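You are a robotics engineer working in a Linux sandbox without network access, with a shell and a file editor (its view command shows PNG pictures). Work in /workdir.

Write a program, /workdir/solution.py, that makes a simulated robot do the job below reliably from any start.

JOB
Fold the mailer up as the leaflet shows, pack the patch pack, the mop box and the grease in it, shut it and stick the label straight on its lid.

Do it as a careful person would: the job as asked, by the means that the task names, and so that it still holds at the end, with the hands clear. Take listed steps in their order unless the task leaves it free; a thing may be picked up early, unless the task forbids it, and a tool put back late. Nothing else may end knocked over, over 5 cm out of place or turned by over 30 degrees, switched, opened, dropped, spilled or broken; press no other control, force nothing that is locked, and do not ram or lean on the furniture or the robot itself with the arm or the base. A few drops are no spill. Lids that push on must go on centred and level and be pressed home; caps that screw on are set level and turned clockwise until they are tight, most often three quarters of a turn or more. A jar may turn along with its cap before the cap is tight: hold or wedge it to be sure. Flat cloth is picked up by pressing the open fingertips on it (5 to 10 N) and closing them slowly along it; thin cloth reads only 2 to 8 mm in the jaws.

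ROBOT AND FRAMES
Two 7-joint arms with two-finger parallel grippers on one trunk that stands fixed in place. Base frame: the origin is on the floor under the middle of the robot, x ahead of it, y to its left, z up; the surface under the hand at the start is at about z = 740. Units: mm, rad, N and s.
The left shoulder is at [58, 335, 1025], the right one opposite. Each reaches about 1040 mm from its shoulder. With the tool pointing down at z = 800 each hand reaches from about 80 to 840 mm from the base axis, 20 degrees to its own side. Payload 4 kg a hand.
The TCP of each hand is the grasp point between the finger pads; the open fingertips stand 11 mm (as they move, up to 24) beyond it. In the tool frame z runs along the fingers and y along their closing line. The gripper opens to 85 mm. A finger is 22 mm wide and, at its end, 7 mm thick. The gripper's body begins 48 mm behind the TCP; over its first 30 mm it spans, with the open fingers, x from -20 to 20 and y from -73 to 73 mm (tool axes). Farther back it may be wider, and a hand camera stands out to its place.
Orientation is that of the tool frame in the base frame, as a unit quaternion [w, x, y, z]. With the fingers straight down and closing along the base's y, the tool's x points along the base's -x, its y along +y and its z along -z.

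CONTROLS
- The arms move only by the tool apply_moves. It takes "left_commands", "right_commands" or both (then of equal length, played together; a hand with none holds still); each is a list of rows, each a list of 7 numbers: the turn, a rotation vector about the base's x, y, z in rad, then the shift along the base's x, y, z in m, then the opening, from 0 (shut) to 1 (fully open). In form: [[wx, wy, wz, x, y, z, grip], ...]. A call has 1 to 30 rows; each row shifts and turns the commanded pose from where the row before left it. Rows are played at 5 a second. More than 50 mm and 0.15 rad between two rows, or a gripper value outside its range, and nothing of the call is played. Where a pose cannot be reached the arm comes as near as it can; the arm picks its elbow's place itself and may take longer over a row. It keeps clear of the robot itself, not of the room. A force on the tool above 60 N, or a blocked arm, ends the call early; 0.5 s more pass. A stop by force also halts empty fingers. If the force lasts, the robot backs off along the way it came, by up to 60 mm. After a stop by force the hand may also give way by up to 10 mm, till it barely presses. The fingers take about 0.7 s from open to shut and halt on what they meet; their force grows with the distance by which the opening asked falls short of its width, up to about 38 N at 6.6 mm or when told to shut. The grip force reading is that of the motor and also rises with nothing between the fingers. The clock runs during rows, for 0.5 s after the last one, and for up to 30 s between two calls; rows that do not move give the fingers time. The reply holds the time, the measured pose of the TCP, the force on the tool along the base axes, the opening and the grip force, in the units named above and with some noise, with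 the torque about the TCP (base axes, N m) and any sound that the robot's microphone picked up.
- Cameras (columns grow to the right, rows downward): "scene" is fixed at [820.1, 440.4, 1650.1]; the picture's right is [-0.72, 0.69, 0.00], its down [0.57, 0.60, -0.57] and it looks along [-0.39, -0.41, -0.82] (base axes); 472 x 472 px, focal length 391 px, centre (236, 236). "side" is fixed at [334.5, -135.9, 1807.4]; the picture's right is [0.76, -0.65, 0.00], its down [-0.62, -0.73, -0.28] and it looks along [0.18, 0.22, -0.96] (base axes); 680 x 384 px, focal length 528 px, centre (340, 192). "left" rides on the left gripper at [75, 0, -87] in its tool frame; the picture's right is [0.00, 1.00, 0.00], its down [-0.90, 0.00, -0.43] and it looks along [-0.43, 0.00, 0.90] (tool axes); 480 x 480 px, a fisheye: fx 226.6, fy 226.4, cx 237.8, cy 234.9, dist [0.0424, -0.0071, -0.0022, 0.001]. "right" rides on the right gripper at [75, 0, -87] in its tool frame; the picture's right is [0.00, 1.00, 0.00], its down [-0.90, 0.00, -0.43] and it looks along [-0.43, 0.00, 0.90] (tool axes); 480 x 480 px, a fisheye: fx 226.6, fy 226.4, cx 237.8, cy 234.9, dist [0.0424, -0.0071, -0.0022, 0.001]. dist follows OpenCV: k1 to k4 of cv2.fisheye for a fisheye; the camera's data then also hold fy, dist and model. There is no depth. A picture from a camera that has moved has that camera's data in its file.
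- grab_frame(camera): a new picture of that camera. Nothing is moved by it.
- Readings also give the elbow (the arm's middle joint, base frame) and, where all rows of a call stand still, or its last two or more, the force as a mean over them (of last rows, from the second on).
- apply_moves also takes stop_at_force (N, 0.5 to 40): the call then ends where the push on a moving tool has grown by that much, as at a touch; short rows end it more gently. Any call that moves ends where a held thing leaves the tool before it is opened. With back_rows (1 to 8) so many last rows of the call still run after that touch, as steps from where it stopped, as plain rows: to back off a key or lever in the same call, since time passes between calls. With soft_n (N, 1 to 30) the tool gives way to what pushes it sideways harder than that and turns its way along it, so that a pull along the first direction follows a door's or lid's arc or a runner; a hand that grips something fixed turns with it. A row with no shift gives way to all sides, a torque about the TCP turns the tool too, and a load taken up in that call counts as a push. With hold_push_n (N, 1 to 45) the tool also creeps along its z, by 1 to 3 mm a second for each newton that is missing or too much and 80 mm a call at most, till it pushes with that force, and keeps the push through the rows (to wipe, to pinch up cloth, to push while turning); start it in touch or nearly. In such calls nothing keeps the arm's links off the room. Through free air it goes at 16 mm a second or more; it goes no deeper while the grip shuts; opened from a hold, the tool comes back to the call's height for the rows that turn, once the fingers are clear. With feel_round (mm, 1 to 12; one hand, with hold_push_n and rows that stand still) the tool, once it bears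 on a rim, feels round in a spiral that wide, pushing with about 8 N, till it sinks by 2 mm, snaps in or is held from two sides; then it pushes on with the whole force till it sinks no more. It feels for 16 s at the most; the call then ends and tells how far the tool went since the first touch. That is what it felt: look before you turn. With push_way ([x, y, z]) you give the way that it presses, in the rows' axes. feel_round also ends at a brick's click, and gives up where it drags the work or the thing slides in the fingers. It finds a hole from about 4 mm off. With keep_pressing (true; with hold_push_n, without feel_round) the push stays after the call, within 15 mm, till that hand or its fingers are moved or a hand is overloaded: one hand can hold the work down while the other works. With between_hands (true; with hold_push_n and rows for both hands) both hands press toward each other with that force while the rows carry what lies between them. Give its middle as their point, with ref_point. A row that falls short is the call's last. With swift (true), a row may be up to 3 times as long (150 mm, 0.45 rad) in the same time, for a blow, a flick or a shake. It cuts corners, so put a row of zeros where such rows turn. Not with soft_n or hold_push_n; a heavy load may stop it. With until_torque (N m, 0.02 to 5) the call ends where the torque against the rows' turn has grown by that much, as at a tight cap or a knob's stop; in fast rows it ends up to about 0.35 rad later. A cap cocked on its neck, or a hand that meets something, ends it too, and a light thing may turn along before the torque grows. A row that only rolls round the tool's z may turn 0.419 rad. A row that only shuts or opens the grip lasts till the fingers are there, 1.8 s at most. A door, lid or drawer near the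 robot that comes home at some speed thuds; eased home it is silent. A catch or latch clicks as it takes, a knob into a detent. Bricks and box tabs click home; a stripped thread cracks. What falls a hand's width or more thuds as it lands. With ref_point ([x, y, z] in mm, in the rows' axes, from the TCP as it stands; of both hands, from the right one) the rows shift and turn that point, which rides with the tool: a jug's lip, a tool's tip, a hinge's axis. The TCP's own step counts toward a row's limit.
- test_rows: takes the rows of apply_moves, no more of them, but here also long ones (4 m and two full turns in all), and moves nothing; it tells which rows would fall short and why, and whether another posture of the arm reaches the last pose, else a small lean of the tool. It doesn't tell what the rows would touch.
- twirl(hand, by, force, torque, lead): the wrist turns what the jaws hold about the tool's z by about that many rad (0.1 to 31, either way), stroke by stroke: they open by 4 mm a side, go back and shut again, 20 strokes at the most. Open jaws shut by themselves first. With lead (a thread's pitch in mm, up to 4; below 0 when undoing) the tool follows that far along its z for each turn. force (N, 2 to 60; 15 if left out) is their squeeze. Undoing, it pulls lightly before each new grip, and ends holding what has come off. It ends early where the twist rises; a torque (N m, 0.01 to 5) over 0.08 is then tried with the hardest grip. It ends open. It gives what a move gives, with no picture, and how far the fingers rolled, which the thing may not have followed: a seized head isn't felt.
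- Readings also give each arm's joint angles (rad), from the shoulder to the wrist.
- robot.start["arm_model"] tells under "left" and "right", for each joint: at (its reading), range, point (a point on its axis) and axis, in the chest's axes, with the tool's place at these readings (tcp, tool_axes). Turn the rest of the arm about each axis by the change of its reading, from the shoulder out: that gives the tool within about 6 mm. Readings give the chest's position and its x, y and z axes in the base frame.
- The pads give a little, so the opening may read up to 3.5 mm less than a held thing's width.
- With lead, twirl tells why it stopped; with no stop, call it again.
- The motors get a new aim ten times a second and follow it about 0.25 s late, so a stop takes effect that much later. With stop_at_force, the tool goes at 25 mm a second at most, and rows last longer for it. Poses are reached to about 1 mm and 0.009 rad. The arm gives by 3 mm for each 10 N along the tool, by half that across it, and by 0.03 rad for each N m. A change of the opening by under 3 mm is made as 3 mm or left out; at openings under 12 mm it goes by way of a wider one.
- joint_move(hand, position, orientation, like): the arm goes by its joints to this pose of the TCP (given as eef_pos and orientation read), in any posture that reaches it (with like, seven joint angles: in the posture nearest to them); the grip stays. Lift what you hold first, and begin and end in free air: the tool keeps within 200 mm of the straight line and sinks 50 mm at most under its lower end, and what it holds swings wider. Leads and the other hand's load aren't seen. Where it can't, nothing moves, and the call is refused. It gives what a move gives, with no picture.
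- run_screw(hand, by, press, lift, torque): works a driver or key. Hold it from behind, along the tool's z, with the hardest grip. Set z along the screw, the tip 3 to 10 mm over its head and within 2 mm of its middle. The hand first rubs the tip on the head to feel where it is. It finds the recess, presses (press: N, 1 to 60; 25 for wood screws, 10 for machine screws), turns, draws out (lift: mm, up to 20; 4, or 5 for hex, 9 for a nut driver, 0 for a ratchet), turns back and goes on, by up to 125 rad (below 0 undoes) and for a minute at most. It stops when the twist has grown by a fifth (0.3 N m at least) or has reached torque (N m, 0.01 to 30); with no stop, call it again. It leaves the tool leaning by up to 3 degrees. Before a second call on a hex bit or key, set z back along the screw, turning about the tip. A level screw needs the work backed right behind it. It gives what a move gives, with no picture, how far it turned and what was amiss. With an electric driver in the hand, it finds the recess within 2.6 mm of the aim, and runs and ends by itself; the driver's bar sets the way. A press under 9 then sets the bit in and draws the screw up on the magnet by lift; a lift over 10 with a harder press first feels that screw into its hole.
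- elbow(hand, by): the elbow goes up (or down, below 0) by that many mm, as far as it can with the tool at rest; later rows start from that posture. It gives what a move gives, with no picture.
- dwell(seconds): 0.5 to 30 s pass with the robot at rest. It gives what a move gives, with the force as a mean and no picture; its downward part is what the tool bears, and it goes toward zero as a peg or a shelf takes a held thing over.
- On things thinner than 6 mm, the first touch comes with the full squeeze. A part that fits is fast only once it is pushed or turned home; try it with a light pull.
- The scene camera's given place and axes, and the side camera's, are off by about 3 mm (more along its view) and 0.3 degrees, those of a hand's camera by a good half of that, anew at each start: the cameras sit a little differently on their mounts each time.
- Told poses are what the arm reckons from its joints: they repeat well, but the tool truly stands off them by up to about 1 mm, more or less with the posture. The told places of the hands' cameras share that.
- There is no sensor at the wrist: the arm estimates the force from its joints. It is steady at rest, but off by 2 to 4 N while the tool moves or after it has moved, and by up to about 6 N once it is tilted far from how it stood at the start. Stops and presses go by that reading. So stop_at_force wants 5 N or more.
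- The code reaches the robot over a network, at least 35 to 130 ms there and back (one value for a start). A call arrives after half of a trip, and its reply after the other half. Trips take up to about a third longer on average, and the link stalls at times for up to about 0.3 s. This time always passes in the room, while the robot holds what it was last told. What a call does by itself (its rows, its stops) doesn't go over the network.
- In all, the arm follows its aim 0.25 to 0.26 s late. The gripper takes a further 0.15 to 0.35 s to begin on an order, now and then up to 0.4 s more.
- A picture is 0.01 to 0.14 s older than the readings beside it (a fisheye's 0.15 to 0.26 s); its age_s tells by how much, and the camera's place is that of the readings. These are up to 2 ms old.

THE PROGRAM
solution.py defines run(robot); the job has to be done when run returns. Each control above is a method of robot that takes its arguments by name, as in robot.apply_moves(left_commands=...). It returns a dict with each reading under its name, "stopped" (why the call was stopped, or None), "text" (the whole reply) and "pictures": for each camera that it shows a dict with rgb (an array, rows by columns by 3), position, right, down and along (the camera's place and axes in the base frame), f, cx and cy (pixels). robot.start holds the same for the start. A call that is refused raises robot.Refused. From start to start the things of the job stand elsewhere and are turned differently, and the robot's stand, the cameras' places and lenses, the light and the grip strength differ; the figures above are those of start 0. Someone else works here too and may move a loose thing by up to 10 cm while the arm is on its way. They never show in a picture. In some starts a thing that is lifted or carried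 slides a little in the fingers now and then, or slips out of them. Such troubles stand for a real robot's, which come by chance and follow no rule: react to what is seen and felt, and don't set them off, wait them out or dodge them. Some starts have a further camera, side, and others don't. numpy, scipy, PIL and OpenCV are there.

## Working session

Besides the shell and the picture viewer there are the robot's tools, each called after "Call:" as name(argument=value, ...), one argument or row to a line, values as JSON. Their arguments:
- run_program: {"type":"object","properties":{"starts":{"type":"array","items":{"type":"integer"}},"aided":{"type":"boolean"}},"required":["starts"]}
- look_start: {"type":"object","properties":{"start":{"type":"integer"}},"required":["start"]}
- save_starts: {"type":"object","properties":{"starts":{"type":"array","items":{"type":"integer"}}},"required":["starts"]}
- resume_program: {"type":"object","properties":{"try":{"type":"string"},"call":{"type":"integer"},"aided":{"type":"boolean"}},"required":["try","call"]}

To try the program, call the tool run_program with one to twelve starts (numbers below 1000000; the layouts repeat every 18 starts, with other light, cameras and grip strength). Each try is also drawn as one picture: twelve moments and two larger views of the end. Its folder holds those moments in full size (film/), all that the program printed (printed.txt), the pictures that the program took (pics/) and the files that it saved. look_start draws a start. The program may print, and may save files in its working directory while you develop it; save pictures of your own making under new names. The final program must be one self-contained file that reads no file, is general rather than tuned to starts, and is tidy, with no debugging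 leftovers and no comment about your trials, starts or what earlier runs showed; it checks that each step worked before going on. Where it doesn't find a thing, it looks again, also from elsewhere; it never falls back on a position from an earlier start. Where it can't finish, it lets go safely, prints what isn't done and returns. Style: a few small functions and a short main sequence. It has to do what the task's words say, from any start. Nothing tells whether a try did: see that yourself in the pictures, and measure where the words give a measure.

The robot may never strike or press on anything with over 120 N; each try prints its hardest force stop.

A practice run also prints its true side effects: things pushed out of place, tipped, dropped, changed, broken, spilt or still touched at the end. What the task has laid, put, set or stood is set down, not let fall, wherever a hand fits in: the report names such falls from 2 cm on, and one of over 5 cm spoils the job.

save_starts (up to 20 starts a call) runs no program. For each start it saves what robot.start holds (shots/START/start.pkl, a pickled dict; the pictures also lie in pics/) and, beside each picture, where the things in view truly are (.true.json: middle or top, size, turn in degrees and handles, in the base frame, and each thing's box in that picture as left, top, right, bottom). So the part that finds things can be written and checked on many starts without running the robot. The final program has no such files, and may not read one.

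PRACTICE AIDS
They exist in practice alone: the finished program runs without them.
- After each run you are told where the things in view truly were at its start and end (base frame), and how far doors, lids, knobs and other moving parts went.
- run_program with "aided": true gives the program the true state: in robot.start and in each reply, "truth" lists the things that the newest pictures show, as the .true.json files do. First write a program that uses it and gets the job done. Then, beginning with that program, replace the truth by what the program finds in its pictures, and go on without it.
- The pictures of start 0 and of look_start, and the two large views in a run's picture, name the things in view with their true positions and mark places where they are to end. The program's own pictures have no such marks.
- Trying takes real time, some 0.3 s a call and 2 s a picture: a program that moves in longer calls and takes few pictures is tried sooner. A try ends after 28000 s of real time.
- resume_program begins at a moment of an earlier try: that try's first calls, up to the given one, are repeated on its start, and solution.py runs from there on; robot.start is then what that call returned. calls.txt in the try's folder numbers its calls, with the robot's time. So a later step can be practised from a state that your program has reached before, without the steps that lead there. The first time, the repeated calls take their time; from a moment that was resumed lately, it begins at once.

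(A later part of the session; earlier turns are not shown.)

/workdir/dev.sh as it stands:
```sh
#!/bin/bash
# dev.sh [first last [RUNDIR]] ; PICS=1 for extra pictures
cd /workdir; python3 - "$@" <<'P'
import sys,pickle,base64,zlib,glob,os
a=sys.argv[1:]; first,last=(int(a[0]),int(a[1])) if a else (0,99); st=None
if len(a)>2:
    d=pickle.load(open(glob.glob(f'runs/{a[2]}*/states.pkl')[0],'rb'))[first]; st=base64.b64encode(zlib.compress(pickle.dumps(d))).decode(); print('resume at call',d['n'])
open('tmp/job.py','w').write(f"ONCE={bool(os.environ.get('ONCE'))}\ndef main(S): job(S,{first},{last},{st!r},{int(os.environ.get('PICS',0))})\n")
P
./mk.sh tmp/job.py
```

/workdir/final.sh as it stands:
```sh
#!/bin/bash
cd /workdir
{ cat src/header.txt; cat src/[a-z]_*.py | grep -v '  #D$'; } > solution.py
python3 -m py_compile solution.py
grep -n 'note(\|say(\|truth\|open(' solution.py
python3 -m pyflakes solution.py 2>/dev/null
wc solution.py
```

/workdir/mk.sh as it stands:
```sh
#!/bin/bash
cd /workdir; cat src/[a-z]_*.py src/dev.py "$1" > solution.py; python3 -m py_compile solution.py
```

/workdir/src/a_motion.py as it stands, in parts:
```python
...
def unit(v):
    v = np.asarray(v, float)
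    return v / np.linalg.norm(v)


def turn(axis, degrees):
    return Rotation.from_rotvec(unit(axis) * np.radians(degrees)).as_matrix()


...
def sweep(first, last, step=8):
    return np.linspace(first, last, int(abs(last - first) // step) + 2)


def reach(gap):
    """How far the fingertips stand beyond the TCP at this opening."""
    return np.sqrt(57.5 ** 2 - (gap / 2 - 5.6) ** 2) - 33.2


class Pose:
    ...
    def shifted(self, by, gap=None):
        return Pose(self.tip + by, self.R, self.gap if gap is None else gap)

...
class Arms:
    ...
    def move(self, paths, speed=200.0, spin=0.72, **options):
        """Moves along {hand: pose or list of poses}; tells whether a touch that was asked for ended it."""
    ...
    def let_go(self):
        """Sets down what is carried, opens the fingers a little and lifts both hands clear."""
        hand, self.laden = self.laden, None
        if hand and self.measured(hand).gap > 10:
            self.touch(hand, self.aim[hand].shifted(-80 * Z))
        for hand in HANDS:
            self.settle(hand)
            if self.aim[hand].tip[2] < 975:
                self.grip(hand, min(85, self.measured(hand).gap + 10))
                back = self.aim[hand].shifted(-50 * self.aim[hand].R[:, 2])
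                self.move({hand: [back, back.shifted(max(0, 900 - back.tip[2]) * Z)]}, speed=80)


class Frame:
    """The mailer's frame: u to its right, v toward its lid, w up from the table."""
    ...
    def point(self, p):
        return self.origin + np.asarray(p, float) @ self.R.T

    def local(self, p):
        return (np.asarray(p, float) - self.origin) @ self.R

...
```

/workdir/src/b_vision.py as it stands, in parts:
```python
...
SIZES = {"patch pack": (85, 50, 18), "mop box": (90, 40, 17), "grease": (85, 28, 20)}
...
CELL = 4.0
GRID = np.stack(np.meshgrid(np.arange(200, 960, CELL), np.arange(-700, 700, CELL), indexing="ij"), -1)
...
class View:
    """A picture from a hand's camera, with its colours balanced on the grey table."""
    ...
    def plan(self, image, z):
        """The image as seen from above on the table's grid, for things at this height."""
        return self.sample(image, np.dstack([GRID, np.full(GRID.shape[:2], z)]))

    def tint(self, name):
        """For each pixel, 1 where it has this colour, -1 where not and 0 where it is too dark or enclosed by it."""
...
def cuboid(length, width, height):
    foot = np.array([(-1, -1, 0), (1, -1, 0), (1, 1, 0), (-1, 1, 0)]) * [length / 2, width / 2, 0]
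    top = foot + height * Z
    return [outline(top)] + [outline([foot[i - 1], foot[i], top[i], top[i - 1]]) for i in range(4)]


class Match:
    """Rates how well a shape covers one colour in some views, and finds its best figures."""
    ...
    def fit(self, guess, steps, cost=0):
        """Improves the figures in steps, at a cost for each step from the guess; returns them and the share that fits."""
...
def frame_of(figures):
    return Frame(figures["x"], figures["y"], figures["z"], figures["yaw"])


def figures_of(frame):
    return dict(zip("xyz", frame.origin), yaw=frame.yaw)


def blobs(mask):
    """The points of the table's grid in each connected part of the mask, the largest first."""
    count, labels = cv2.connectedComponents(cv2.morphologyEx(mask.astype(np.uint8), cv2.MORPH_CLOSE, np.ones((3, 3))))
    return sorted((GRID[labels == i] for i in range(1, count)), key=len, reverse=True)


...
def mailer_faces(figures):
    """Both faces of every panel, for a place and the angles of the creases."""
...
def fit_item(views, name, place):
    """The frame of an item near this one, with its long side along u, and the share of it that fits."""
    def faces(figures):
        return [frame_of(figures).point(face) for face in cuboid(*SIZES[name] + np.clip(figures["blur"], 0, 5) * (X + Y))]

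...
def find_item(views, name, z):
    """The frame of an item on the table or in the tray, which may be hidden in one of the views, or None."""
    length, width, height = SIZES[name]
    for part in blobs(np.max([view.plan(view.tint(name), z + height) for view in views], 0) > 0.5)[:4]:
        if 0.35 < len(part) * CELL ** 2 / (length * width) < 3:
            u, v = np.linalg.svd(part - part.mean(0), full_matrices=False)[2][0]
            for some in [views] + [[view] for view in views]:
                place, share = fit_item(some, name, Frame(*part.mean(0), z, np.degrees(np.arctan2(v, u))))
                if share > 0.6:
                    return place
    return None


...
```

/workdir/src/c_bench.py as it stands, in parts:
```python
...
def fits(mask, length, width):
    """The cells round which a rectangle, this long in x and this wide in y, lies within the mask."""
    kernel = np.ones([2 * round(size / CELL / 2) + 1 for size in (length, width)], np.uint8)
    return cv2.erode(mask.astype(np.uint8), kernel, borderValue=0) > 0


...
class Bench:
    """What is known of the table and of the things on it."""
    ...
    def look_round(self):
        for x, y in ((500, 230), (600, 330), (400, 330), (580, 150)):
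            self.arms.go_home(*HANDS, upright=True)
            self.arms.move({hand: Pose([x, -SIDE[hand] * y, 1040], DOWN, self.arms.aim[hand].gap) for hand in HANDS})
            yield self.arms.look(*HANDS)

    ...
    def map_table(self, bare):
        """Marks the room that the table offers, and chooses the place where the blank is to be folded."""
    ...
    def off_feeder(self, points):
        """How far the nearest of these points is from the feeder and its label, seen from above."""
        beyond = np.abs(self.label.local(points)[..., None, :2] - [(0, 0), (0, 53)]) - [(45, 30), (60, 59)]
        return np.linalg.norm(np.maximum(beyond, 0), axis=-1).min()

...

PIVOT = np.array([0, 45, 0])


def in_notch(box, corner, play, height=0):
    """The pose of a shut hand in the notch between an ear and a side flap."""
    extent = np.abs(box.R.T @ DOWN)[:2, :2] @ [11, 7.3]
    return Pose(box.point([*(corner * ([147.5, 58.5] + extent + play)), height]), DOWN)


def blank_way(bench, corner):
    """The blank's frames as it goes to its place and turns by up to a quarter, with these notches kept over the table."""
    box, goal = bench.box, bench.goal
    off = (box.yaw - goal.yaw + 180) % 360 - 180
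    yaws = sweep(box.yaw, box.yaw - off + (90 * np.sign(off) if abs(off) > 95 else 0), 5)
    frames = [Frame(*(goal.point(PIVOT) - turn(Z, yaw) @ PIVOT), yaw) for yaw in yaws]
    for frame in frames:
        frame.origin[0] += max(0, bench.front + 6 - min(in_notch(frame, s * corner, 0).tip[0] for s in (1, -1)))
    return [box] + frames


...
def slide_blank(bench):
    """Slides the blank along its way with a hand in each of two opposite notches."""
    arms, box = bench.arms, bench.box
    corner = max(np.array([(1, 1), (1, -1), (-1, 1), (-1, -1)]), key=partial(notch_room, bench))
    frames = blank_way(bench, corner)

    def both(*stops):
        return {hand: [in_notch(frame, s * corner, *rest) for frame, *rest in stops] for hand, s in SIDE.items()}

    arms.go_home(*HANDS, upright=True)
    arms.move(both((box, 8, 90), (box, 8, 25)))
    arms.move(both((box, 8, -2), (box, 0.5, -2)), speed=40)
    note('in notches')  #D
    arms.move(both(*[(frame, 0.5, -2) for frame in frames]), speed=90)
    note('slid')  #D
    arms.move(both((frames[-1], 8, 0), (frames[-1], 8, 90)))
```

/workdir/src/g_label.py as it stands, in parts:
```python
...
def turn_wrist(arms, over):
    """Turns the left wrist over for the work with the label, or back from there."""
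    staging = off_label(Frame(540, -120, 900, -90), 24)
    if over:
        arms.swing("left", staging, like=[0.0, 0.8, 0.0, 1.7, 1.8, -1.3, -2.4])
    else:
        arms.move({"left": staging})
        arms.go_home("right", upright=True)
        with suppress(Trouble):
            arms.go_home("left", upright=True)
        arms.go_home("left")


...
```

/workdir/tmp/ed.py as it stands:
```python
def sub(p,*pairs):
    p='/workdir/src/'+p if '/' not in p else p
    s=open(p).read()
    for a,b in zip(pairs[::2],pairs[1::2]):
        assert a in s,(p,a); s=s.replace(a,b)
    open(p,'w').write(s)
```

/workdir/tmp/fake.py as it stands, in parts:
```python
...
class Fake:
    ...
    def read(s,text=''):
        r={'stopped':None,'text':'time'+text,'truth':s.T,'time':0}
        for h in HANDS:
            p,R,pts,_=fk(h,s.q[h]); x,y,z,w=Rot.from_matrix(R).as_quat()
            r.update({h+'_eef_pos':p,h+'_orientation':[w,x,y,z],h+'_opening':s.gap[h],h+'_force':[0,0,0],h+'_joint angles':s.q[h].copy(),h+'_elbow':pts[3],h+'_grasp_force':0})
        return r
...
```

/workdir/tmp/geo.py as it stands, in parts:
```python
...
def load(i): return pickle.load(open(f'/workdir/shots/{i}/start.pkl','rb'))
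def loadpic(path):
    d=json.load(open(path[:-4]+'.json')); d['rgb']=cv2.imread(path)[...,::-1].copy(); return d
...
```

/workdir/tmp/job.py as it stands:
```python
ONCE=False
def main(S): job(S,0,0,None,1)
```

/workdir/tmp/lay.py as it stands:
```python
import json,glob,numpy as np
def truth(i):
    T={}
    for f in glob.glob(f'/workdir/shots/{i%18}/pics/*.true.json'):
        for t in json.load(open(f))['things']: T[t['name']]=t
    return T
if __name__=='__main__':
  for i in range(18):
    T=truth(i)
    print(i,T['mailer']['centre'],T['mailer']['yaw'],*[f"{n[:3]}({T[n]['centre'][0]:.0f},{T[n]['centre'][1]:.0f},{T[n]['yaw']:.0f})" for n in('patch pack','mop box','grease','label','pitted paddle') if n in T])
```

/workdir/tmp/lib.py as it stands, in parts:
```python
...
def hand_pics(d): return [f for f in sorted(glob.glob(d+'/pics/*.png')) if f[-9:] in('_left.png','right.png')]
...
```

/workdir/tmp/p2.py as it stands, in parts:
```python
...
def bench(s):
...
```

```bash
cd /workdir && python3 - <<'E'
import sys; sys.path.insert(0,'tmp')
from ed import sub
sub('b_vision.py','np.clip(figures["blur"], 0, 5)','np.clip(figures["blur"], -7, 5)',
'''    """The frame of an item on the table or in the tray, which may be hidden in one of the views, or None."""
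    length, width, height = SIZES[name]
    for part in blobs(np.max([view.plan(view.tint(name), z + height) for view in views], 0) > 0.5)[:4]:
        if 0.35 < len(part) * CELL ** 2 / (length * width) < 3:
            u, v = np.linalg.svd(part - part.mean(0), full_matrices=False)[2][0]
            for some in [views] + [[view] for view in views]:
                place, share = fit_item(some, name, Frame(*part.mean(0), z, np.degrees(np.arctan2(v, u))))
                if share > 0.6:
                    return place
    return None
''','''    """The frame of an item within reach, which may be hidden in one of the views, or None."""
    (length, width, height), guesses = SIZES[name], []
    for part in blobs(np.max([view.plan(view.tint(name), z + height) for view in views], 0) > 0.5)[:4]:
        if 0.35 < len(part) * CELL ** 2 / (length * width) < 3 and abs(part[:, 1].mean()) < 570:
            u, v = np.linalg.svd(part - part.mean(0), full_matrices=False)[2][0]
            guesses.append(Frame(*part.mean(0), z, np.degrees(np.arctan2(v, u))))
    for groups in ([views], [[view] for view in views]):
        fitted = [fit_item(group, name, guess) for group in groups for guess in guesses]
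        place, share = max(fitted, key=lambda fit: fit[1], default=(None, 0))
        if share > 0.65:
            return place
    return None
''')
sub('a_motion.py','''                arms.move''' if False else '''                self.move({hand: [back, back.shifted(max(0, 900 - back.tip[2]) * Z)]}, speed=80)
''','''                with suppress(Trouble):
                    self.move({hand: [back, back.shifted(max(0, 900 - back.tip[2]) * Z)]}, speed=80)
''')
s=open('src/c_bench.py').read()
a=s.index('def blank_way'); b=s.index('    def both(*stops)')
s=s[:a]+'''def blank_ways(bench):
    """Pairs of notches, each with the frames in which they take the blank to its place, or a quarter turn short of it."""
    box, goal = bench.box, bench.goal
    off = (goal.yaw - box.yaw + 180) % 360 - 180
    turns = [off] if abs(off) < 95 else [(off + quarter + 180) % 360 - 180 for quarter in (90, -90)]
    for by, corner in itertools.product(turns, np.array([(1, 1), (1, -1), (-1, 1), (-1, -1)])):
        frames = [Frame(*(goal.point(PIVOT) - turn(Z, yaw) @ PIVOT), yaw) for yaw in sweep(box.yaw, box.yaw + by, 5)]
        for frame in frames:
            frame.origin[0] += max(0, bench.front + 6 - min(in_notch(frame, s * corner, 0).tip[0] for s in (1, -1)))
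        yield corner, [box] + frames


def notch_room(bench, corner, frames):
    """How well hands in these notches keep from each other, the feeder, the table's edge and the end of their reach."""
    left, right = (np.array([in_notch(frame, s * corner, 0).tip for frame in frames]) for s in (-1, 1))
    farthest = np.linalg.norm(np.vstack([left - [60, 330, 0], right - [60, -330, 0]])[:, :2], axis=1).max()
    both = np.vstack([left, right])
    overlap = both[:, 0].min() - bench.front + 10
    return min((left - right)[:, 1].min(), 2 * bench.off_feeder(both), 10 * overlap, 6 * (735 - farthest))


def slide_blank(bench):
    """Slides the blank with a hand in each of two opposite notches, which stay over the table."""
    arms, box = bench.arms, bench.box
    corner, frames = max(blank_ways(bench), key=lambda way: notch_room(bench, *way))

'''+s[b:]
open('src/c_bench.py','w').write(s)
E
cd tmp && cat > v23.py <<'E'
from lib import *
for s,d in sorted(pickle.load(open('benches.pkl','rb')).items()):
    B=Bench.__new__(Bench); B.z=740.; B.mailer=dict(d['mailer']); B.label=Frame(*d['label']); B.items={n:Frame(*f) for n,f in d['items'].items()}; B.map_table(d['bare']); txt=''
    x,y=GRID[:,0,0],GRID[0,:,1]; back = x[(x > 560) & ~fits(B.room, 0, 170)[:, np.abs(y - B.middle).argmin()]].min(initial=x[-1])
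    for k in range(3):
        c,F=max(blank_ways(B),key=lambda w:notch_room(B,*w))
        l,r=(np.array([in_notch(f,q*c,0).tip for f in F]) for q in(-1,1)); fa=np.linalg.norm(np.vstack([l-[60,330,0],r-[60,-330,0]])[:,:2],axis=1).max()
        hx=min(l[:,0].min(),r[:,0].min()); pts=np.vstack([np.vstack(mailer_faces(figures_of(f))) for f in F[1:]])
        txt+=f' | to {F[-1].yaw:.0f} room {notch_room(B,c,F):.0f} edge {hx-B.front:.0f} far {fa:.0f} back {back-pts[:,0].max():.0f} y {pts[:,1].min()-B.middle:.0f}..{pts[:,1].max()-B.middle:.0f}'; B.mailer=figures_of(F[-1])
        if abs((F[-1].yaw+90+180)%360-180)<1: break
    print(s,round(d['mailer']['yaw']),txt)
E
python3 v23.py; cat > v26.py <<'E'
from lib import *
from multiprocessing import Pool
def fit2(views,name,place,lo):
    def faces(figures): return [frame_of(figures).point(face) for face in cuboid(*SIZES[name] + np.clip(figures["blur"], lo, 5) * (X + Y))]
    figures, share = Match(views, name, faces).fit(dict(figures_of(place), blur=2), dict(x=6, y=6, yaw=8, blur=1))
    return frame_of(figures), share
def one(d):
    out=[]
    for f in hand_pics(d):
        p=loadpic(f)
        if p['position'][2]<900 and p['along'][2]<-.88:
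            v=View(p,np.zeros(3)); xa=-unit(np.array(p['down'])*[1,1,0]); tip=np.array(p['position'])-75*xa-10*xa
            P=Frame(tip[0],tip[1],740,np.degrees(np.arctan2(xa[1],xa[0])))
            r={n:fit2([v],n,P,0) for n in SIZES}; n=max(r,key=lambda n:r[n][1]); a=r[n]; b=fit2([v],n,P,-7)
            if a[1]>.3: out.append((d[-11:],f[-13:],n,round(float(a[1]),2),round(float(b[1]),2),*np.abs(a[0].local(b[0].origin)[:2]).round(1),round(abs(a[0].yaw-b[0].yaw),1)))
    return out
R=sum(Pool(2).map(one,[d for d in sorted(glob.glob('/workdir/runs/0[56]*')) if len(hand_pics(d))>45]),[])
A=np.array([r[3:] for r in R]); print(len(R),np.percentile(A,[0,10,50,90,100],axis=0).round(2).tolist())
E
python3 v26.py
```

```text
0 -53  | to -90 room 301 edge 56 far 559 back 48 y -240..220
1 -106  | to -90 room 277 edge 22 far 481 back 14 y -220..238
2 -86  | to -90 room 310 edge 60 far 538 back 34 y -226..220
3 108  | to 180 room -40 edge 6 far 742 back 79 y -241..240 | to 270 room 132 edge 6 far 674 back 79 y -241..240
4 -114  | to -90 room 216 edge 12 far 530 back 14 y -220..240
5 -90  | to -90 room 185 edge 8 far 513 back 93 y -220..221
6 72  | to 180 room 132 edge 42 far 695 back 15 y -241..240 | to 270 room 132 edge 42 far 619 back 14 y -241..240
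7 -95  | to -90 room 185 edge 8 far 554 back 89 y -220..227
8 -78  | to -90 room 200 edge 60 far 507 back 36 y -236..220
9 -94  | to -90 room 310 edge 50 far 456 back 20 y -220..226
10 -107  | to -90 room 259 edge 27 far 577 back 14 y -220..239
11 -86  | to -90 room 165 edge 6 far 537 back 100 y -226..220
12 102  | to 180 room 132 edge 46 far 683 back 15 y -241..240 | to 270 room 132 edge 46 far 626 back 14 y -241..240
13 -18  | to -90 room 187 edge 52 far 585 back 14 y -240..241
14 -93  | to -90 room 160 edge 6 far 578 back 79 y -220..226
15 -104  | to -90 room 225 edge 12 far 584 back 72 y -220..237
16 -90  | to -90 room 310 edge 39 far 511 back 33 y -220..221
17 -123  | to -90 room 299 edge 60 far 536 back 28 y -220..240
124 [[0.87, 0.91, 0.0, 0.0, 0.0], [0.93, 0.96, 0.0, 0.0, 0.0], [0.98, 0.98, 0.0, 0.0, 0.0], [0.99, 0.99, 0.8, 0.27, 0.5], [1.0, 1.0, 1.6, 1.0, 1.0]]
```

```bash
cd /workdir && python3 - <<'E'
s=open('src/c_bench.py').read()
a=s.index('def blank_ways'); b=s.index('    def both(*stops)')
s=s[:a]+'''def notch_room(bench, corner, frames):
    """How well hands in these notches keep from each other, the feeder, the table's edge and the end of their reach."""
    left, right = (np.array([in_notch(frame, s * corner, 0).tip for frame in frames]) for s in (-1, 1))
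    farthest = np.linalg.norm(np.vstack([left - [60, 330, 0], right - [60, -330, 0]])[:, :2], axis=1).max()
    both = np.vstack([left, right])
    overlap = both[:, 0].min() - bench.front + 10
    return min((left - right)[:, 1].min(), 2 * bench.off_feeder(both), 10 * overlap, 6 * (735 - farthest))


def best_slide(bench, box):
    """The room, notches and frames of the best slide to the blank's place; a wide turn stops a quarter short."""
    goal, slides = bench.goal, []
    off = (goal.yaw - box.yaw + 180) % 360 - 180
    for short, corner in itertools.product((0,) if abs(off) < 105 else (90, -90, 100, -100), CORNERS):
        by = (off - short + 180) % 360 - 180
        frames = [Frame(*(goal.point(PIVOT) - turn(Z, yaw) @ PIVOT), yaw) for yaw in sweep(box.yaw, box.yaw + by, 5)]
        for frame in frames:
            frame.origin[0] += max(0, bench.front + 6 - min(in_notch(frame, s * corner, 0).tip[0] for s in (1, -1)))
        room = notch_room(bench, corner, [box] + frames)
        if short and room > 0:
            room = min(room, best_slide(bench, frames[-1])[0])
        slides.append((room - abs(by) / 10, corner, [box] + frames))
    return max(slides, key=lambda slide: slide[0])


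def slide_blank(bench):
    """Slides the blank with a hand in each of two opposite notches, which stay over the table."""
    arms, box = bench.arms, bench.box
    _, corner, frames = best_slide(bench, box)

'''+s[b:]
s=s.replace('PIVOT = np.array([0, 45, 0])\n','PIVOT = np.array([0, 45, 0])\nCORNERS = np.array([(1, 1), (1, -1), (-1, 1), (-1, -1)])\n')
open('src/c_bench.py','w').write(s)
E
cd tmp && sed -i 's/c,F=max(blank_ways(B),key=lambda w:notch_room(B,\*w))/_,c,F=best_slide(B,B.box)/' v23.py && time python3 v23.py | grep -E '^(3|6|12|13|0) '; cd .. && ./dev.sh 0 0
```

```text
0 -53  | to -90 room 301 edge 56 far 559 back 48 y -240..220
3 108  | to 180 room -40 edge 6 far 742 back 79 y -241..240 | to 270 room 132 edge 6 far 674 back 79 y -241..240
6 72  | to 0 room 132 edge 42 far 650 back 15 y -240..241 | to -90 room 132 edge 42 far 653 back 14 y -240..241
12 102  | to 180 room 132 edge 46 far 683 back 15 y -241..240 | to 270 room 132 edge 46 far 626 back 14 y -241..240
13 -18  | to -90 room 187 edge 52 far 585 back 14 y -240..241
real	0m0.776s
user	0m0.909s
sys	0m0.059s
```

```bash
cd /workdir/tmp && cat > v27.py <<'E'
from lib import *
d=pickle.load(open('benches.pkl','rb'))[3]
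B=Bench.__new__(Bench); B.z=740.; B.mailer=dict(d['mailer']); B.label=Frame(*d['label']); B.items={n:Frame(*f) for n,f in d['items'].items()}; B.map_table(d['bare'])
print(B.middle,B.front)
for c in CORNERS:
  print(c)
  for yaw in range(110,280,10):
    f=Frame(*(B.goal.point(PIVOT)-turn(Z,yaw)@PIVOT),yaw); f.origin[0]+=max(0,B.front+6-min(in_notch(f,s*c,0).tip[0] for s in(1,-1)))
    l,r=(in_notch(f,s*c,0).tip[:2] for s in(-1,1))
    if l[1]-r[1]>0: print('  ',yaw,l.round(),r.round(),np.linalg.norm(l-[60,330]).round(),np.linalg.norm(r-[60,-330]).round(),round(notch_room(B,c,[f])))
E
python3 v27.py | head -42
```

```text
46.057167620125995 388.0
[1 1]
   160 [743.  98.] [394.  78.] 721.0 527.0 20
   170 [732. 129.] [394.  52.] 701.0 507.0 78
   180 [711. 157.] [394.  25.] 674.0 488.0 132
   190 [685. 185.] [394.  -4.] 642.0 467.0 160
   200 [648. 208.] [394. -31.] 601.0 448.0 160
   210 [602. 226.] [394. -56.] 552.0 432.0 160
   220 [563. 238.] [409. -77.] 512.0 431.0 308
   230 [529. 244.] [432. -94.] 476.0 441.0 337
   240 [494. 242.] [ 458. -105.] 442.0 457.0 348
   250 [460. 234.] [ 486. -112.] 411.0 478.0 344
   260 [428. 220.] [ 513. -113.] 384.0 502.0 310
   270 [400. 201.] [ 540. -109.] 364.0 528.0 225
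[ 1 -1]
   210 [743. 104.] [394.  66.] 719.0 518.0 39
   220 [732. 129.] [394.  32.] 701.0 492.0 97
   230 [710. 152.] [394.  -2.] 674.0 468.0 153
   240 [677. 171.] [394. -34.] 638.0 447.0 160
   250 [636. 186.] [394. -63.] 594.0 428.0 160
   260 [587. 196.] [394. -88.] 544.0 412.0 160
   270 [540. 201.] [ 400. -109.] 497.0 406.0 225
[-1  1]
   110 [570. 234.] [ 544. -112.] 519.0 531.0 284
   120 [536. 242.] [ 572. -105.] 484.0 559.0 271
   130 [501. 244.] [598. -94.] 450.0 587.0 279
   140 [467. 238.] [621. -77.] 417.0 616.0 308
   150 [434. 226.] [641. -56.] 388.0 643.0 282
   160 [403. 208.] [657. -31.] 364.0 668.0 240
   170 [394. 185.] [685.  -4.] 364.0 705.0 160
   180 [394. 157.] [711.  25.] 376.0 742.0 -40
   190 [394. 129.] [732.  52.] 390.0 773.0 -226
   200 [394.  98.] [743.  78.] 406.0 795.0 -362
[-1 -1]
   110 [436. 186.] [678. -63.] 403.0 674.0 248
   120 [412. 171.] [696. -34.] 387.0 701.0 201
   130 [394. 152.] [710.  -2.] 379.0 728.0 43
   140 [394. 129.] [732.  32.] 390.0 763.0 -167
   150 [394. 104.] [743.  66.] 403.0 789.0 -324
```

```bash
cd /workdir && python3 - <<'E'
import sys; sys.path.insert(0,'tmp')
from ed import sub
sub('c_bench.py','''        for frame in frames:
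            frame.origin[0] += max(0, bench.front + 6 - min(in_notch(frame, s * corner, 0).tip[0] for s in (1, -1)))
''','''        for frame in frames:
            notches = CORNERS if short and frame is frames[-1] else (corner, -corner)
            frame.origin[0] += max(0, bench.front + 6 - min(in_notch(frame, notch, 0).tip[0] for notch in notches))
''')
E
cd tmp; python3 v23.py | grep -E '^(3|6|12|13|0) '; cd .. && ./dev.sh 0 0
```

```text
0 -53  | to -90 room 301 edge 56 far 559 back 48 y -240..220
3 108  | to 170 room 56 edge 6 far 726 back 63 y -241..240 | to 270 room 78 edge 6 far 701 back 63 y -241..240
6 72  | to 0 room 132 edge 42 far 650 back 15 y -240..241 | to -90 room 132 edge 42 far 653 back 14 y -240..241
12 102  | to 180 room 132 edge 46 far 683 back 15 y -241..240 | to 270 room 132 edge 46 far 626 back 14 y -241..240
13 -18  | to -90 room 187 edge 52 far 585 back 14 y -240..241
```

Call:
run_program(
  starts=[75],
  aided=true,
)

```text
start 75: the program ran to its end; ended at 188 s after 96 calls; force stops 0; side effects: none; picture: runs/064_start75/film.png
truly, at the start (base frame, mm): mailer middle [700.0, 22.0, 741.0], turned 108.0 degrees; patch pack middle [473.0, 372.0, 749.0], turned 90.0 degrees; mailer inside top [696.0, 20.0, 743.0], turned 108.0 degrees; mop box middle [494.0, 198.0, 748.0], turned 158.0 degrees; grease middle [508.0, -207.0, 750.0], turned 6.0 degrees; label middle [618.0, -292.0, 816.0], turned -97.0 degrees; mailer right inner wall middle [641.0, 204.0, 741.0], turned to 0.0 degrees (shut 90.0, open 0.0); mailer right wall top middle [651.0, 174.0, 741.0], turned to 0.0 degrees (shut 90.0, open 0.0); pitted paddle middle [515.0, 525.0, 778.0], turned -90.0 degrees; mailer right outer wall middle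 [661.0, 143.0, 741.0], turned to -0.0 degrees (shut 90.0, open 0.0); mailer right back ear middle [583.0, 110.0, 741.0], turned to 0.0 degrees (shut 90.0, open 0.0); wooden peg block middle [590.0, 530.0, 765.0], turned -90.0 degrees; mailer right lid wing middle [505.0, 73.0, 741.0], turned to 0.0 degrees (shut 90.0, open 0.0); mailer right front ear middle [743.0, 162.0, 741.0], turned to -0.0 degrees (shut 90.0, open 0.0); mailer tuck flap middle [462.0, -55.0, 741.0], turned to -0.0 degrees (shut 90.0, open 0.0); mailer left lid wing middle [571.0, -134.0, 741.0], turned to 0.0 degrees (shut 90.0, open 0.0)
truly, at the end (base frame, mm): mailer middle [465.0, 57.0, 742.0], turned -91.0 degrees; patch pack middle [473.0, 372.0, 749.0], turned 90.0 degrees; mailer inside top [469.0, 56.0, 743.0], turned -91.0 degrees; mop box middle [565.0, 335.0, 748.0], turned 179.0 degrees; grease middle [508.0, -221.0, 750.0], turned 0.0 degrees; label middle [618.0, -292.0, 816.0], turned -97.0 degrees; mailer left wall top middle [469.0, 216.0, 742.0], turned to -0.1 degrees (shut 90.0, open 0.0); mailer left inner wall middle [470.0, 248.0, 742.0], turned to 0.1 degrees (shut 90.0, open 0.0); mailer left outer wall middle [468.0, 184.0, 742.0], turned to 0.0 degrees (shut 90.0, open 0.0); mailer left back ear middle [552.0, 174.0, 742.0], turned to 0.1 degrees (shut 90.0, open 0.0); mailer right inner wall middle [461.0, -135.0, 742.0], turned to 0.0 degrees (shut 90.0, open 0.0); label feeder middle [671.0, -298.0, 777.0], turned -97.0 degrees; mailer left front ear middle [384.0, 178.0, 742.0], turned to 0.0 degrees (shut 90.0, open 0.0); mailer right wall top middle [462.0, -103.0, 742.0], turned to -0.0 degrees (shut 90.0, open 0.0); mailer left lid wing middle [638.0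, 161.0, 742.0], turned to 0.0 degrees (shut 90.0, open 0.0); mailer right outer wall middle [462.0, -71.0, 742.0], turned to 0.0 degrees (shut 90.0, open 0.0)
truly, parts that move: mailer right inner wall turns from 90 (shut) to 0 (open) degrees: 0 at the start, 0 to 0 on the way, 0 at the end; mailer right wall top turns from 90 (shut) to 0 (open) degrees: 0 at the start, 0 to 0 on the way, -0 at the end; mailer right outer wall turns from 90 (shut) to 0 (open) degrees: -0 at the start, -0 to -0 on the way, 0 at the end; mailer right back ear turns from 90 (shut) to 0 (open) degrees: 0 at the start, 0 to 0 on the way, 0 at the end; mailer right lid wing turns from 90 (shut) to 0 (open) degrees: 0 at the start, 0 to 0 on the way, 0 at the end; mailer right front ear turns from 90 (shut) to 0 (open) degrees: -0 at the start, -0 to -0 on the way, 0 at the end; mailer tuck flap turns from 90 (shut) to 0 (open) degrees: -0 at the start, -0 to -0 on the way, 0 at the end; mailer left lid wing turns from 90 (shut) to 0 (open) degrees: 0 at the start, 0 to 0 on the way, 0 at the end
Interrupted: out of reach, approached as far as the arm can: row 3 (row 3: joint 4 at its end (1 is at the shoulder); short by 30.0 mm and 0.0 rad)
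ALL DONE
```

```bash
cd /workdir && cut -c1-200 runs/064_start75/notes.txt | tail -12; python3 - <<'E'
import pickle,numpy as np
L=pickle.load(open('runs/064_start75/log.pkl','rb'))
for n,name,r in L:
    if 63<=n<=92 and 'left_eef_pos' in r and name!='dwell': print(n,name[:5],[(h[0],np.round(r[h+'_eef_pos']).astype(int).tolist(),np.round(r[h+'_force']).astype(int).tolist(),round(r[h+'_joint angles'][3],2)) for h in('left','right')])
E
```

```text
[65] in notches:  |l (158,-72,0) d(-0,0,2) f(2,-2,2) g0.0 |r (-160,73,-0) d(-1,1,2) f(-3,3,3) g0.0
[66] slid:  |l (252,213,0) d(-0,2,2) f(1,2,4) g0.0 |r (-19,-6,-0) d(0,1,2) f(-2,3,3) g0.0
   [67] right hand out of reach, approached as far as the arm can: row 3 (row 3: joint 4 at its end (1 is at the shoulder); short by 30.0 mm and 0.0 rad)
Interrupted: out of reach, approached as far as the arm can: row 3 (row 3: joint 4 at its end (1 is at the shoulder); short by 30.0 mm and 0.0 rad)
   [73] right hand out of reach, approached as far as the arm can: row 4 (row 4: joint 4 at its end (1 is at the shoulder); short by 13.0 mm and 0.0 rad)
[78] arranged?: (560,102) 168.4  || M(-1.2,0.6,1.6) -0 t0 | 
[80] in notches:  |l (-162,-69,0) d(-1,-1,2) f(-2,-2,2) g0.0 |r (162,70,-0) d(2,1,2) f(2,5,5) g0.0
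[81] slid:  |l (179,-80,-0) d(0,-4,2) f(-3,-5,3) g0.0 |r (-20,204,0) d(0,4,2) f(1,4,6) g0.0
[87] arranged?: (458,52) -90.8  || M(-0.1,1.5,1.6) -0 t0 | 
[89] in notches:  |l (-156,-71,-0) d(-1,-1,2) f(-3,-1,4) g0.0 |r (156,71,-0) d(0,1,2) f(3,2,5) g0.0
[90] slid:  |l (-160,-60,-0) d(-0,1,2) f(1,-2,4) g0.0 |r (149,81,-0) d(-0,-2,2) f(3,-4,5) g0.0
[96] arranged?: (464,57) -91.2  || M(0.1,0.9,1.6) 0 t0 | 
64 apply [('l', [724, 203, 790], [1, 1, -2], 0.78), ('r', [676, -160, 789], [1, -1, 0], 1.02)]
65 apply [('l', [720, 195, 765], [2, 2, 2], 0.82), ('r', [681, -152, 764], [-1, -4, 3], 0.99)]
66 apply [('l', [420, 196, 765], [-2, 0, 4], 2.06), ('r', [711, 6, 764], [-2, -3, 3], 0.04)]
67 apply [('l', [415, 205, 824], [2, 0, -3], 2.05), ('r', [717, -3, 794], [0, -2, -1], 0.03)]
68 apply [('l', [415, 205, 825], [2, -1, -5], 2.05), ('r', [717, -4, 794], [0, -1, -1], 0.02)]
70 apply [('l', [415, 205, 925], [2, -1, -4], 1.91), ('r', [717, -4, 794], [0, -1, -1], 0.02)]
71 apply [('l', [415, 205, 925], [2, -1, -4], 1.91), ('r', [717, -4, 794], [0, -2, 0], 0.06)]
73 apply [('l', [415, 205, 925], [2, -1, -4], 1.91), ('r', [714, -5, 831], [2, -1, -1], 0.02)]
74 joint [('l', [500, 230, 1065], [0, -2, -4], 1.37), ('r', [715, -5, 831], [2, -1, -1], 0.02)]
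75 joint [('l', [500, 230, 1065], [0, -1, -4], 1.37), ('r', [500, -230, 1065], [1, -1, -1], 1.38)]
79 apply [('l', [740, 141, 790], [2, 0, 0], 0.54), ('r', [380, 61, 789], [1, -1, 0], 1.62)]
80 apply [('l', [732, 137, 765], [3, 2, 2], 0.63), ('r', [387, 66, 764], [-3, -4, 5], 1.6)]
81 apply [('l', [401, 216, 764], [4, 5, 3], 2.14), ('r', [539, -102, 764], [-2, -4, 6], 1.53)]
82 apply [('l', [393, 220, 854], [1, -2, -3], 2.09), ('r', [546, -106, 854], [1, -1, 0], 1.45)]
83 joint [('l', [500, 230, 1064], [1, 0, -3], 1.37), ('r', [546, -106, 854], [1, 0, 0], 1.45)]
84 joint [('l', [500, 230, 1064], [0, 1, -3], 1.37), ('r', [500, -231, 1064], [1, -2, -1], 1.38)]
88 apply [('l', [383, 216, 790], [1, 0, -3], 2.18), ('r', [533, -112, 790], [0, -2, 0], 1.55)]
89 apply [('l', [390, 209, 764], [-1, 3, 4], 2.17), ('r', [528, -105, 764], [2, -3, 5], 1.58)]
90 apply [('l', [400, 212, 764], [-2, -1, 4], 2.14), ('r', [538, -98, 764], [-4, -3, 5], 1.52)]
91 apply [('l', [393, 220, 855], [1, -2, -4], 2.1), ('r', [547, -106, 854], [0, -1, -2], 1.44)]
92 joint [('l', [500, 230, 1064], [0, 0, -4], 1.37), ('r', [547, -106, 854], [0, -1, -1], 1.44)]
```

```bash
cd /workdir && python3 - <<'E'
import sys; sys.path.insert(0,'tmp')
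from ed import sub
sub('c_bench.py','''    arms.move(both((frames[-1], 8, 0), (frames[-1], 8, 90)))
''','''    drawn_back = Frame(*frames[-1].origin - 40 * X, frames[-1].yaw)
    arms.move(both((frames[-1], 5, 0), (frames[-1], 3, 12), (drawn_back, 3, 90)))
''')
E
./final.sh
```

```text
 1448  8342 66695 solution.py
```

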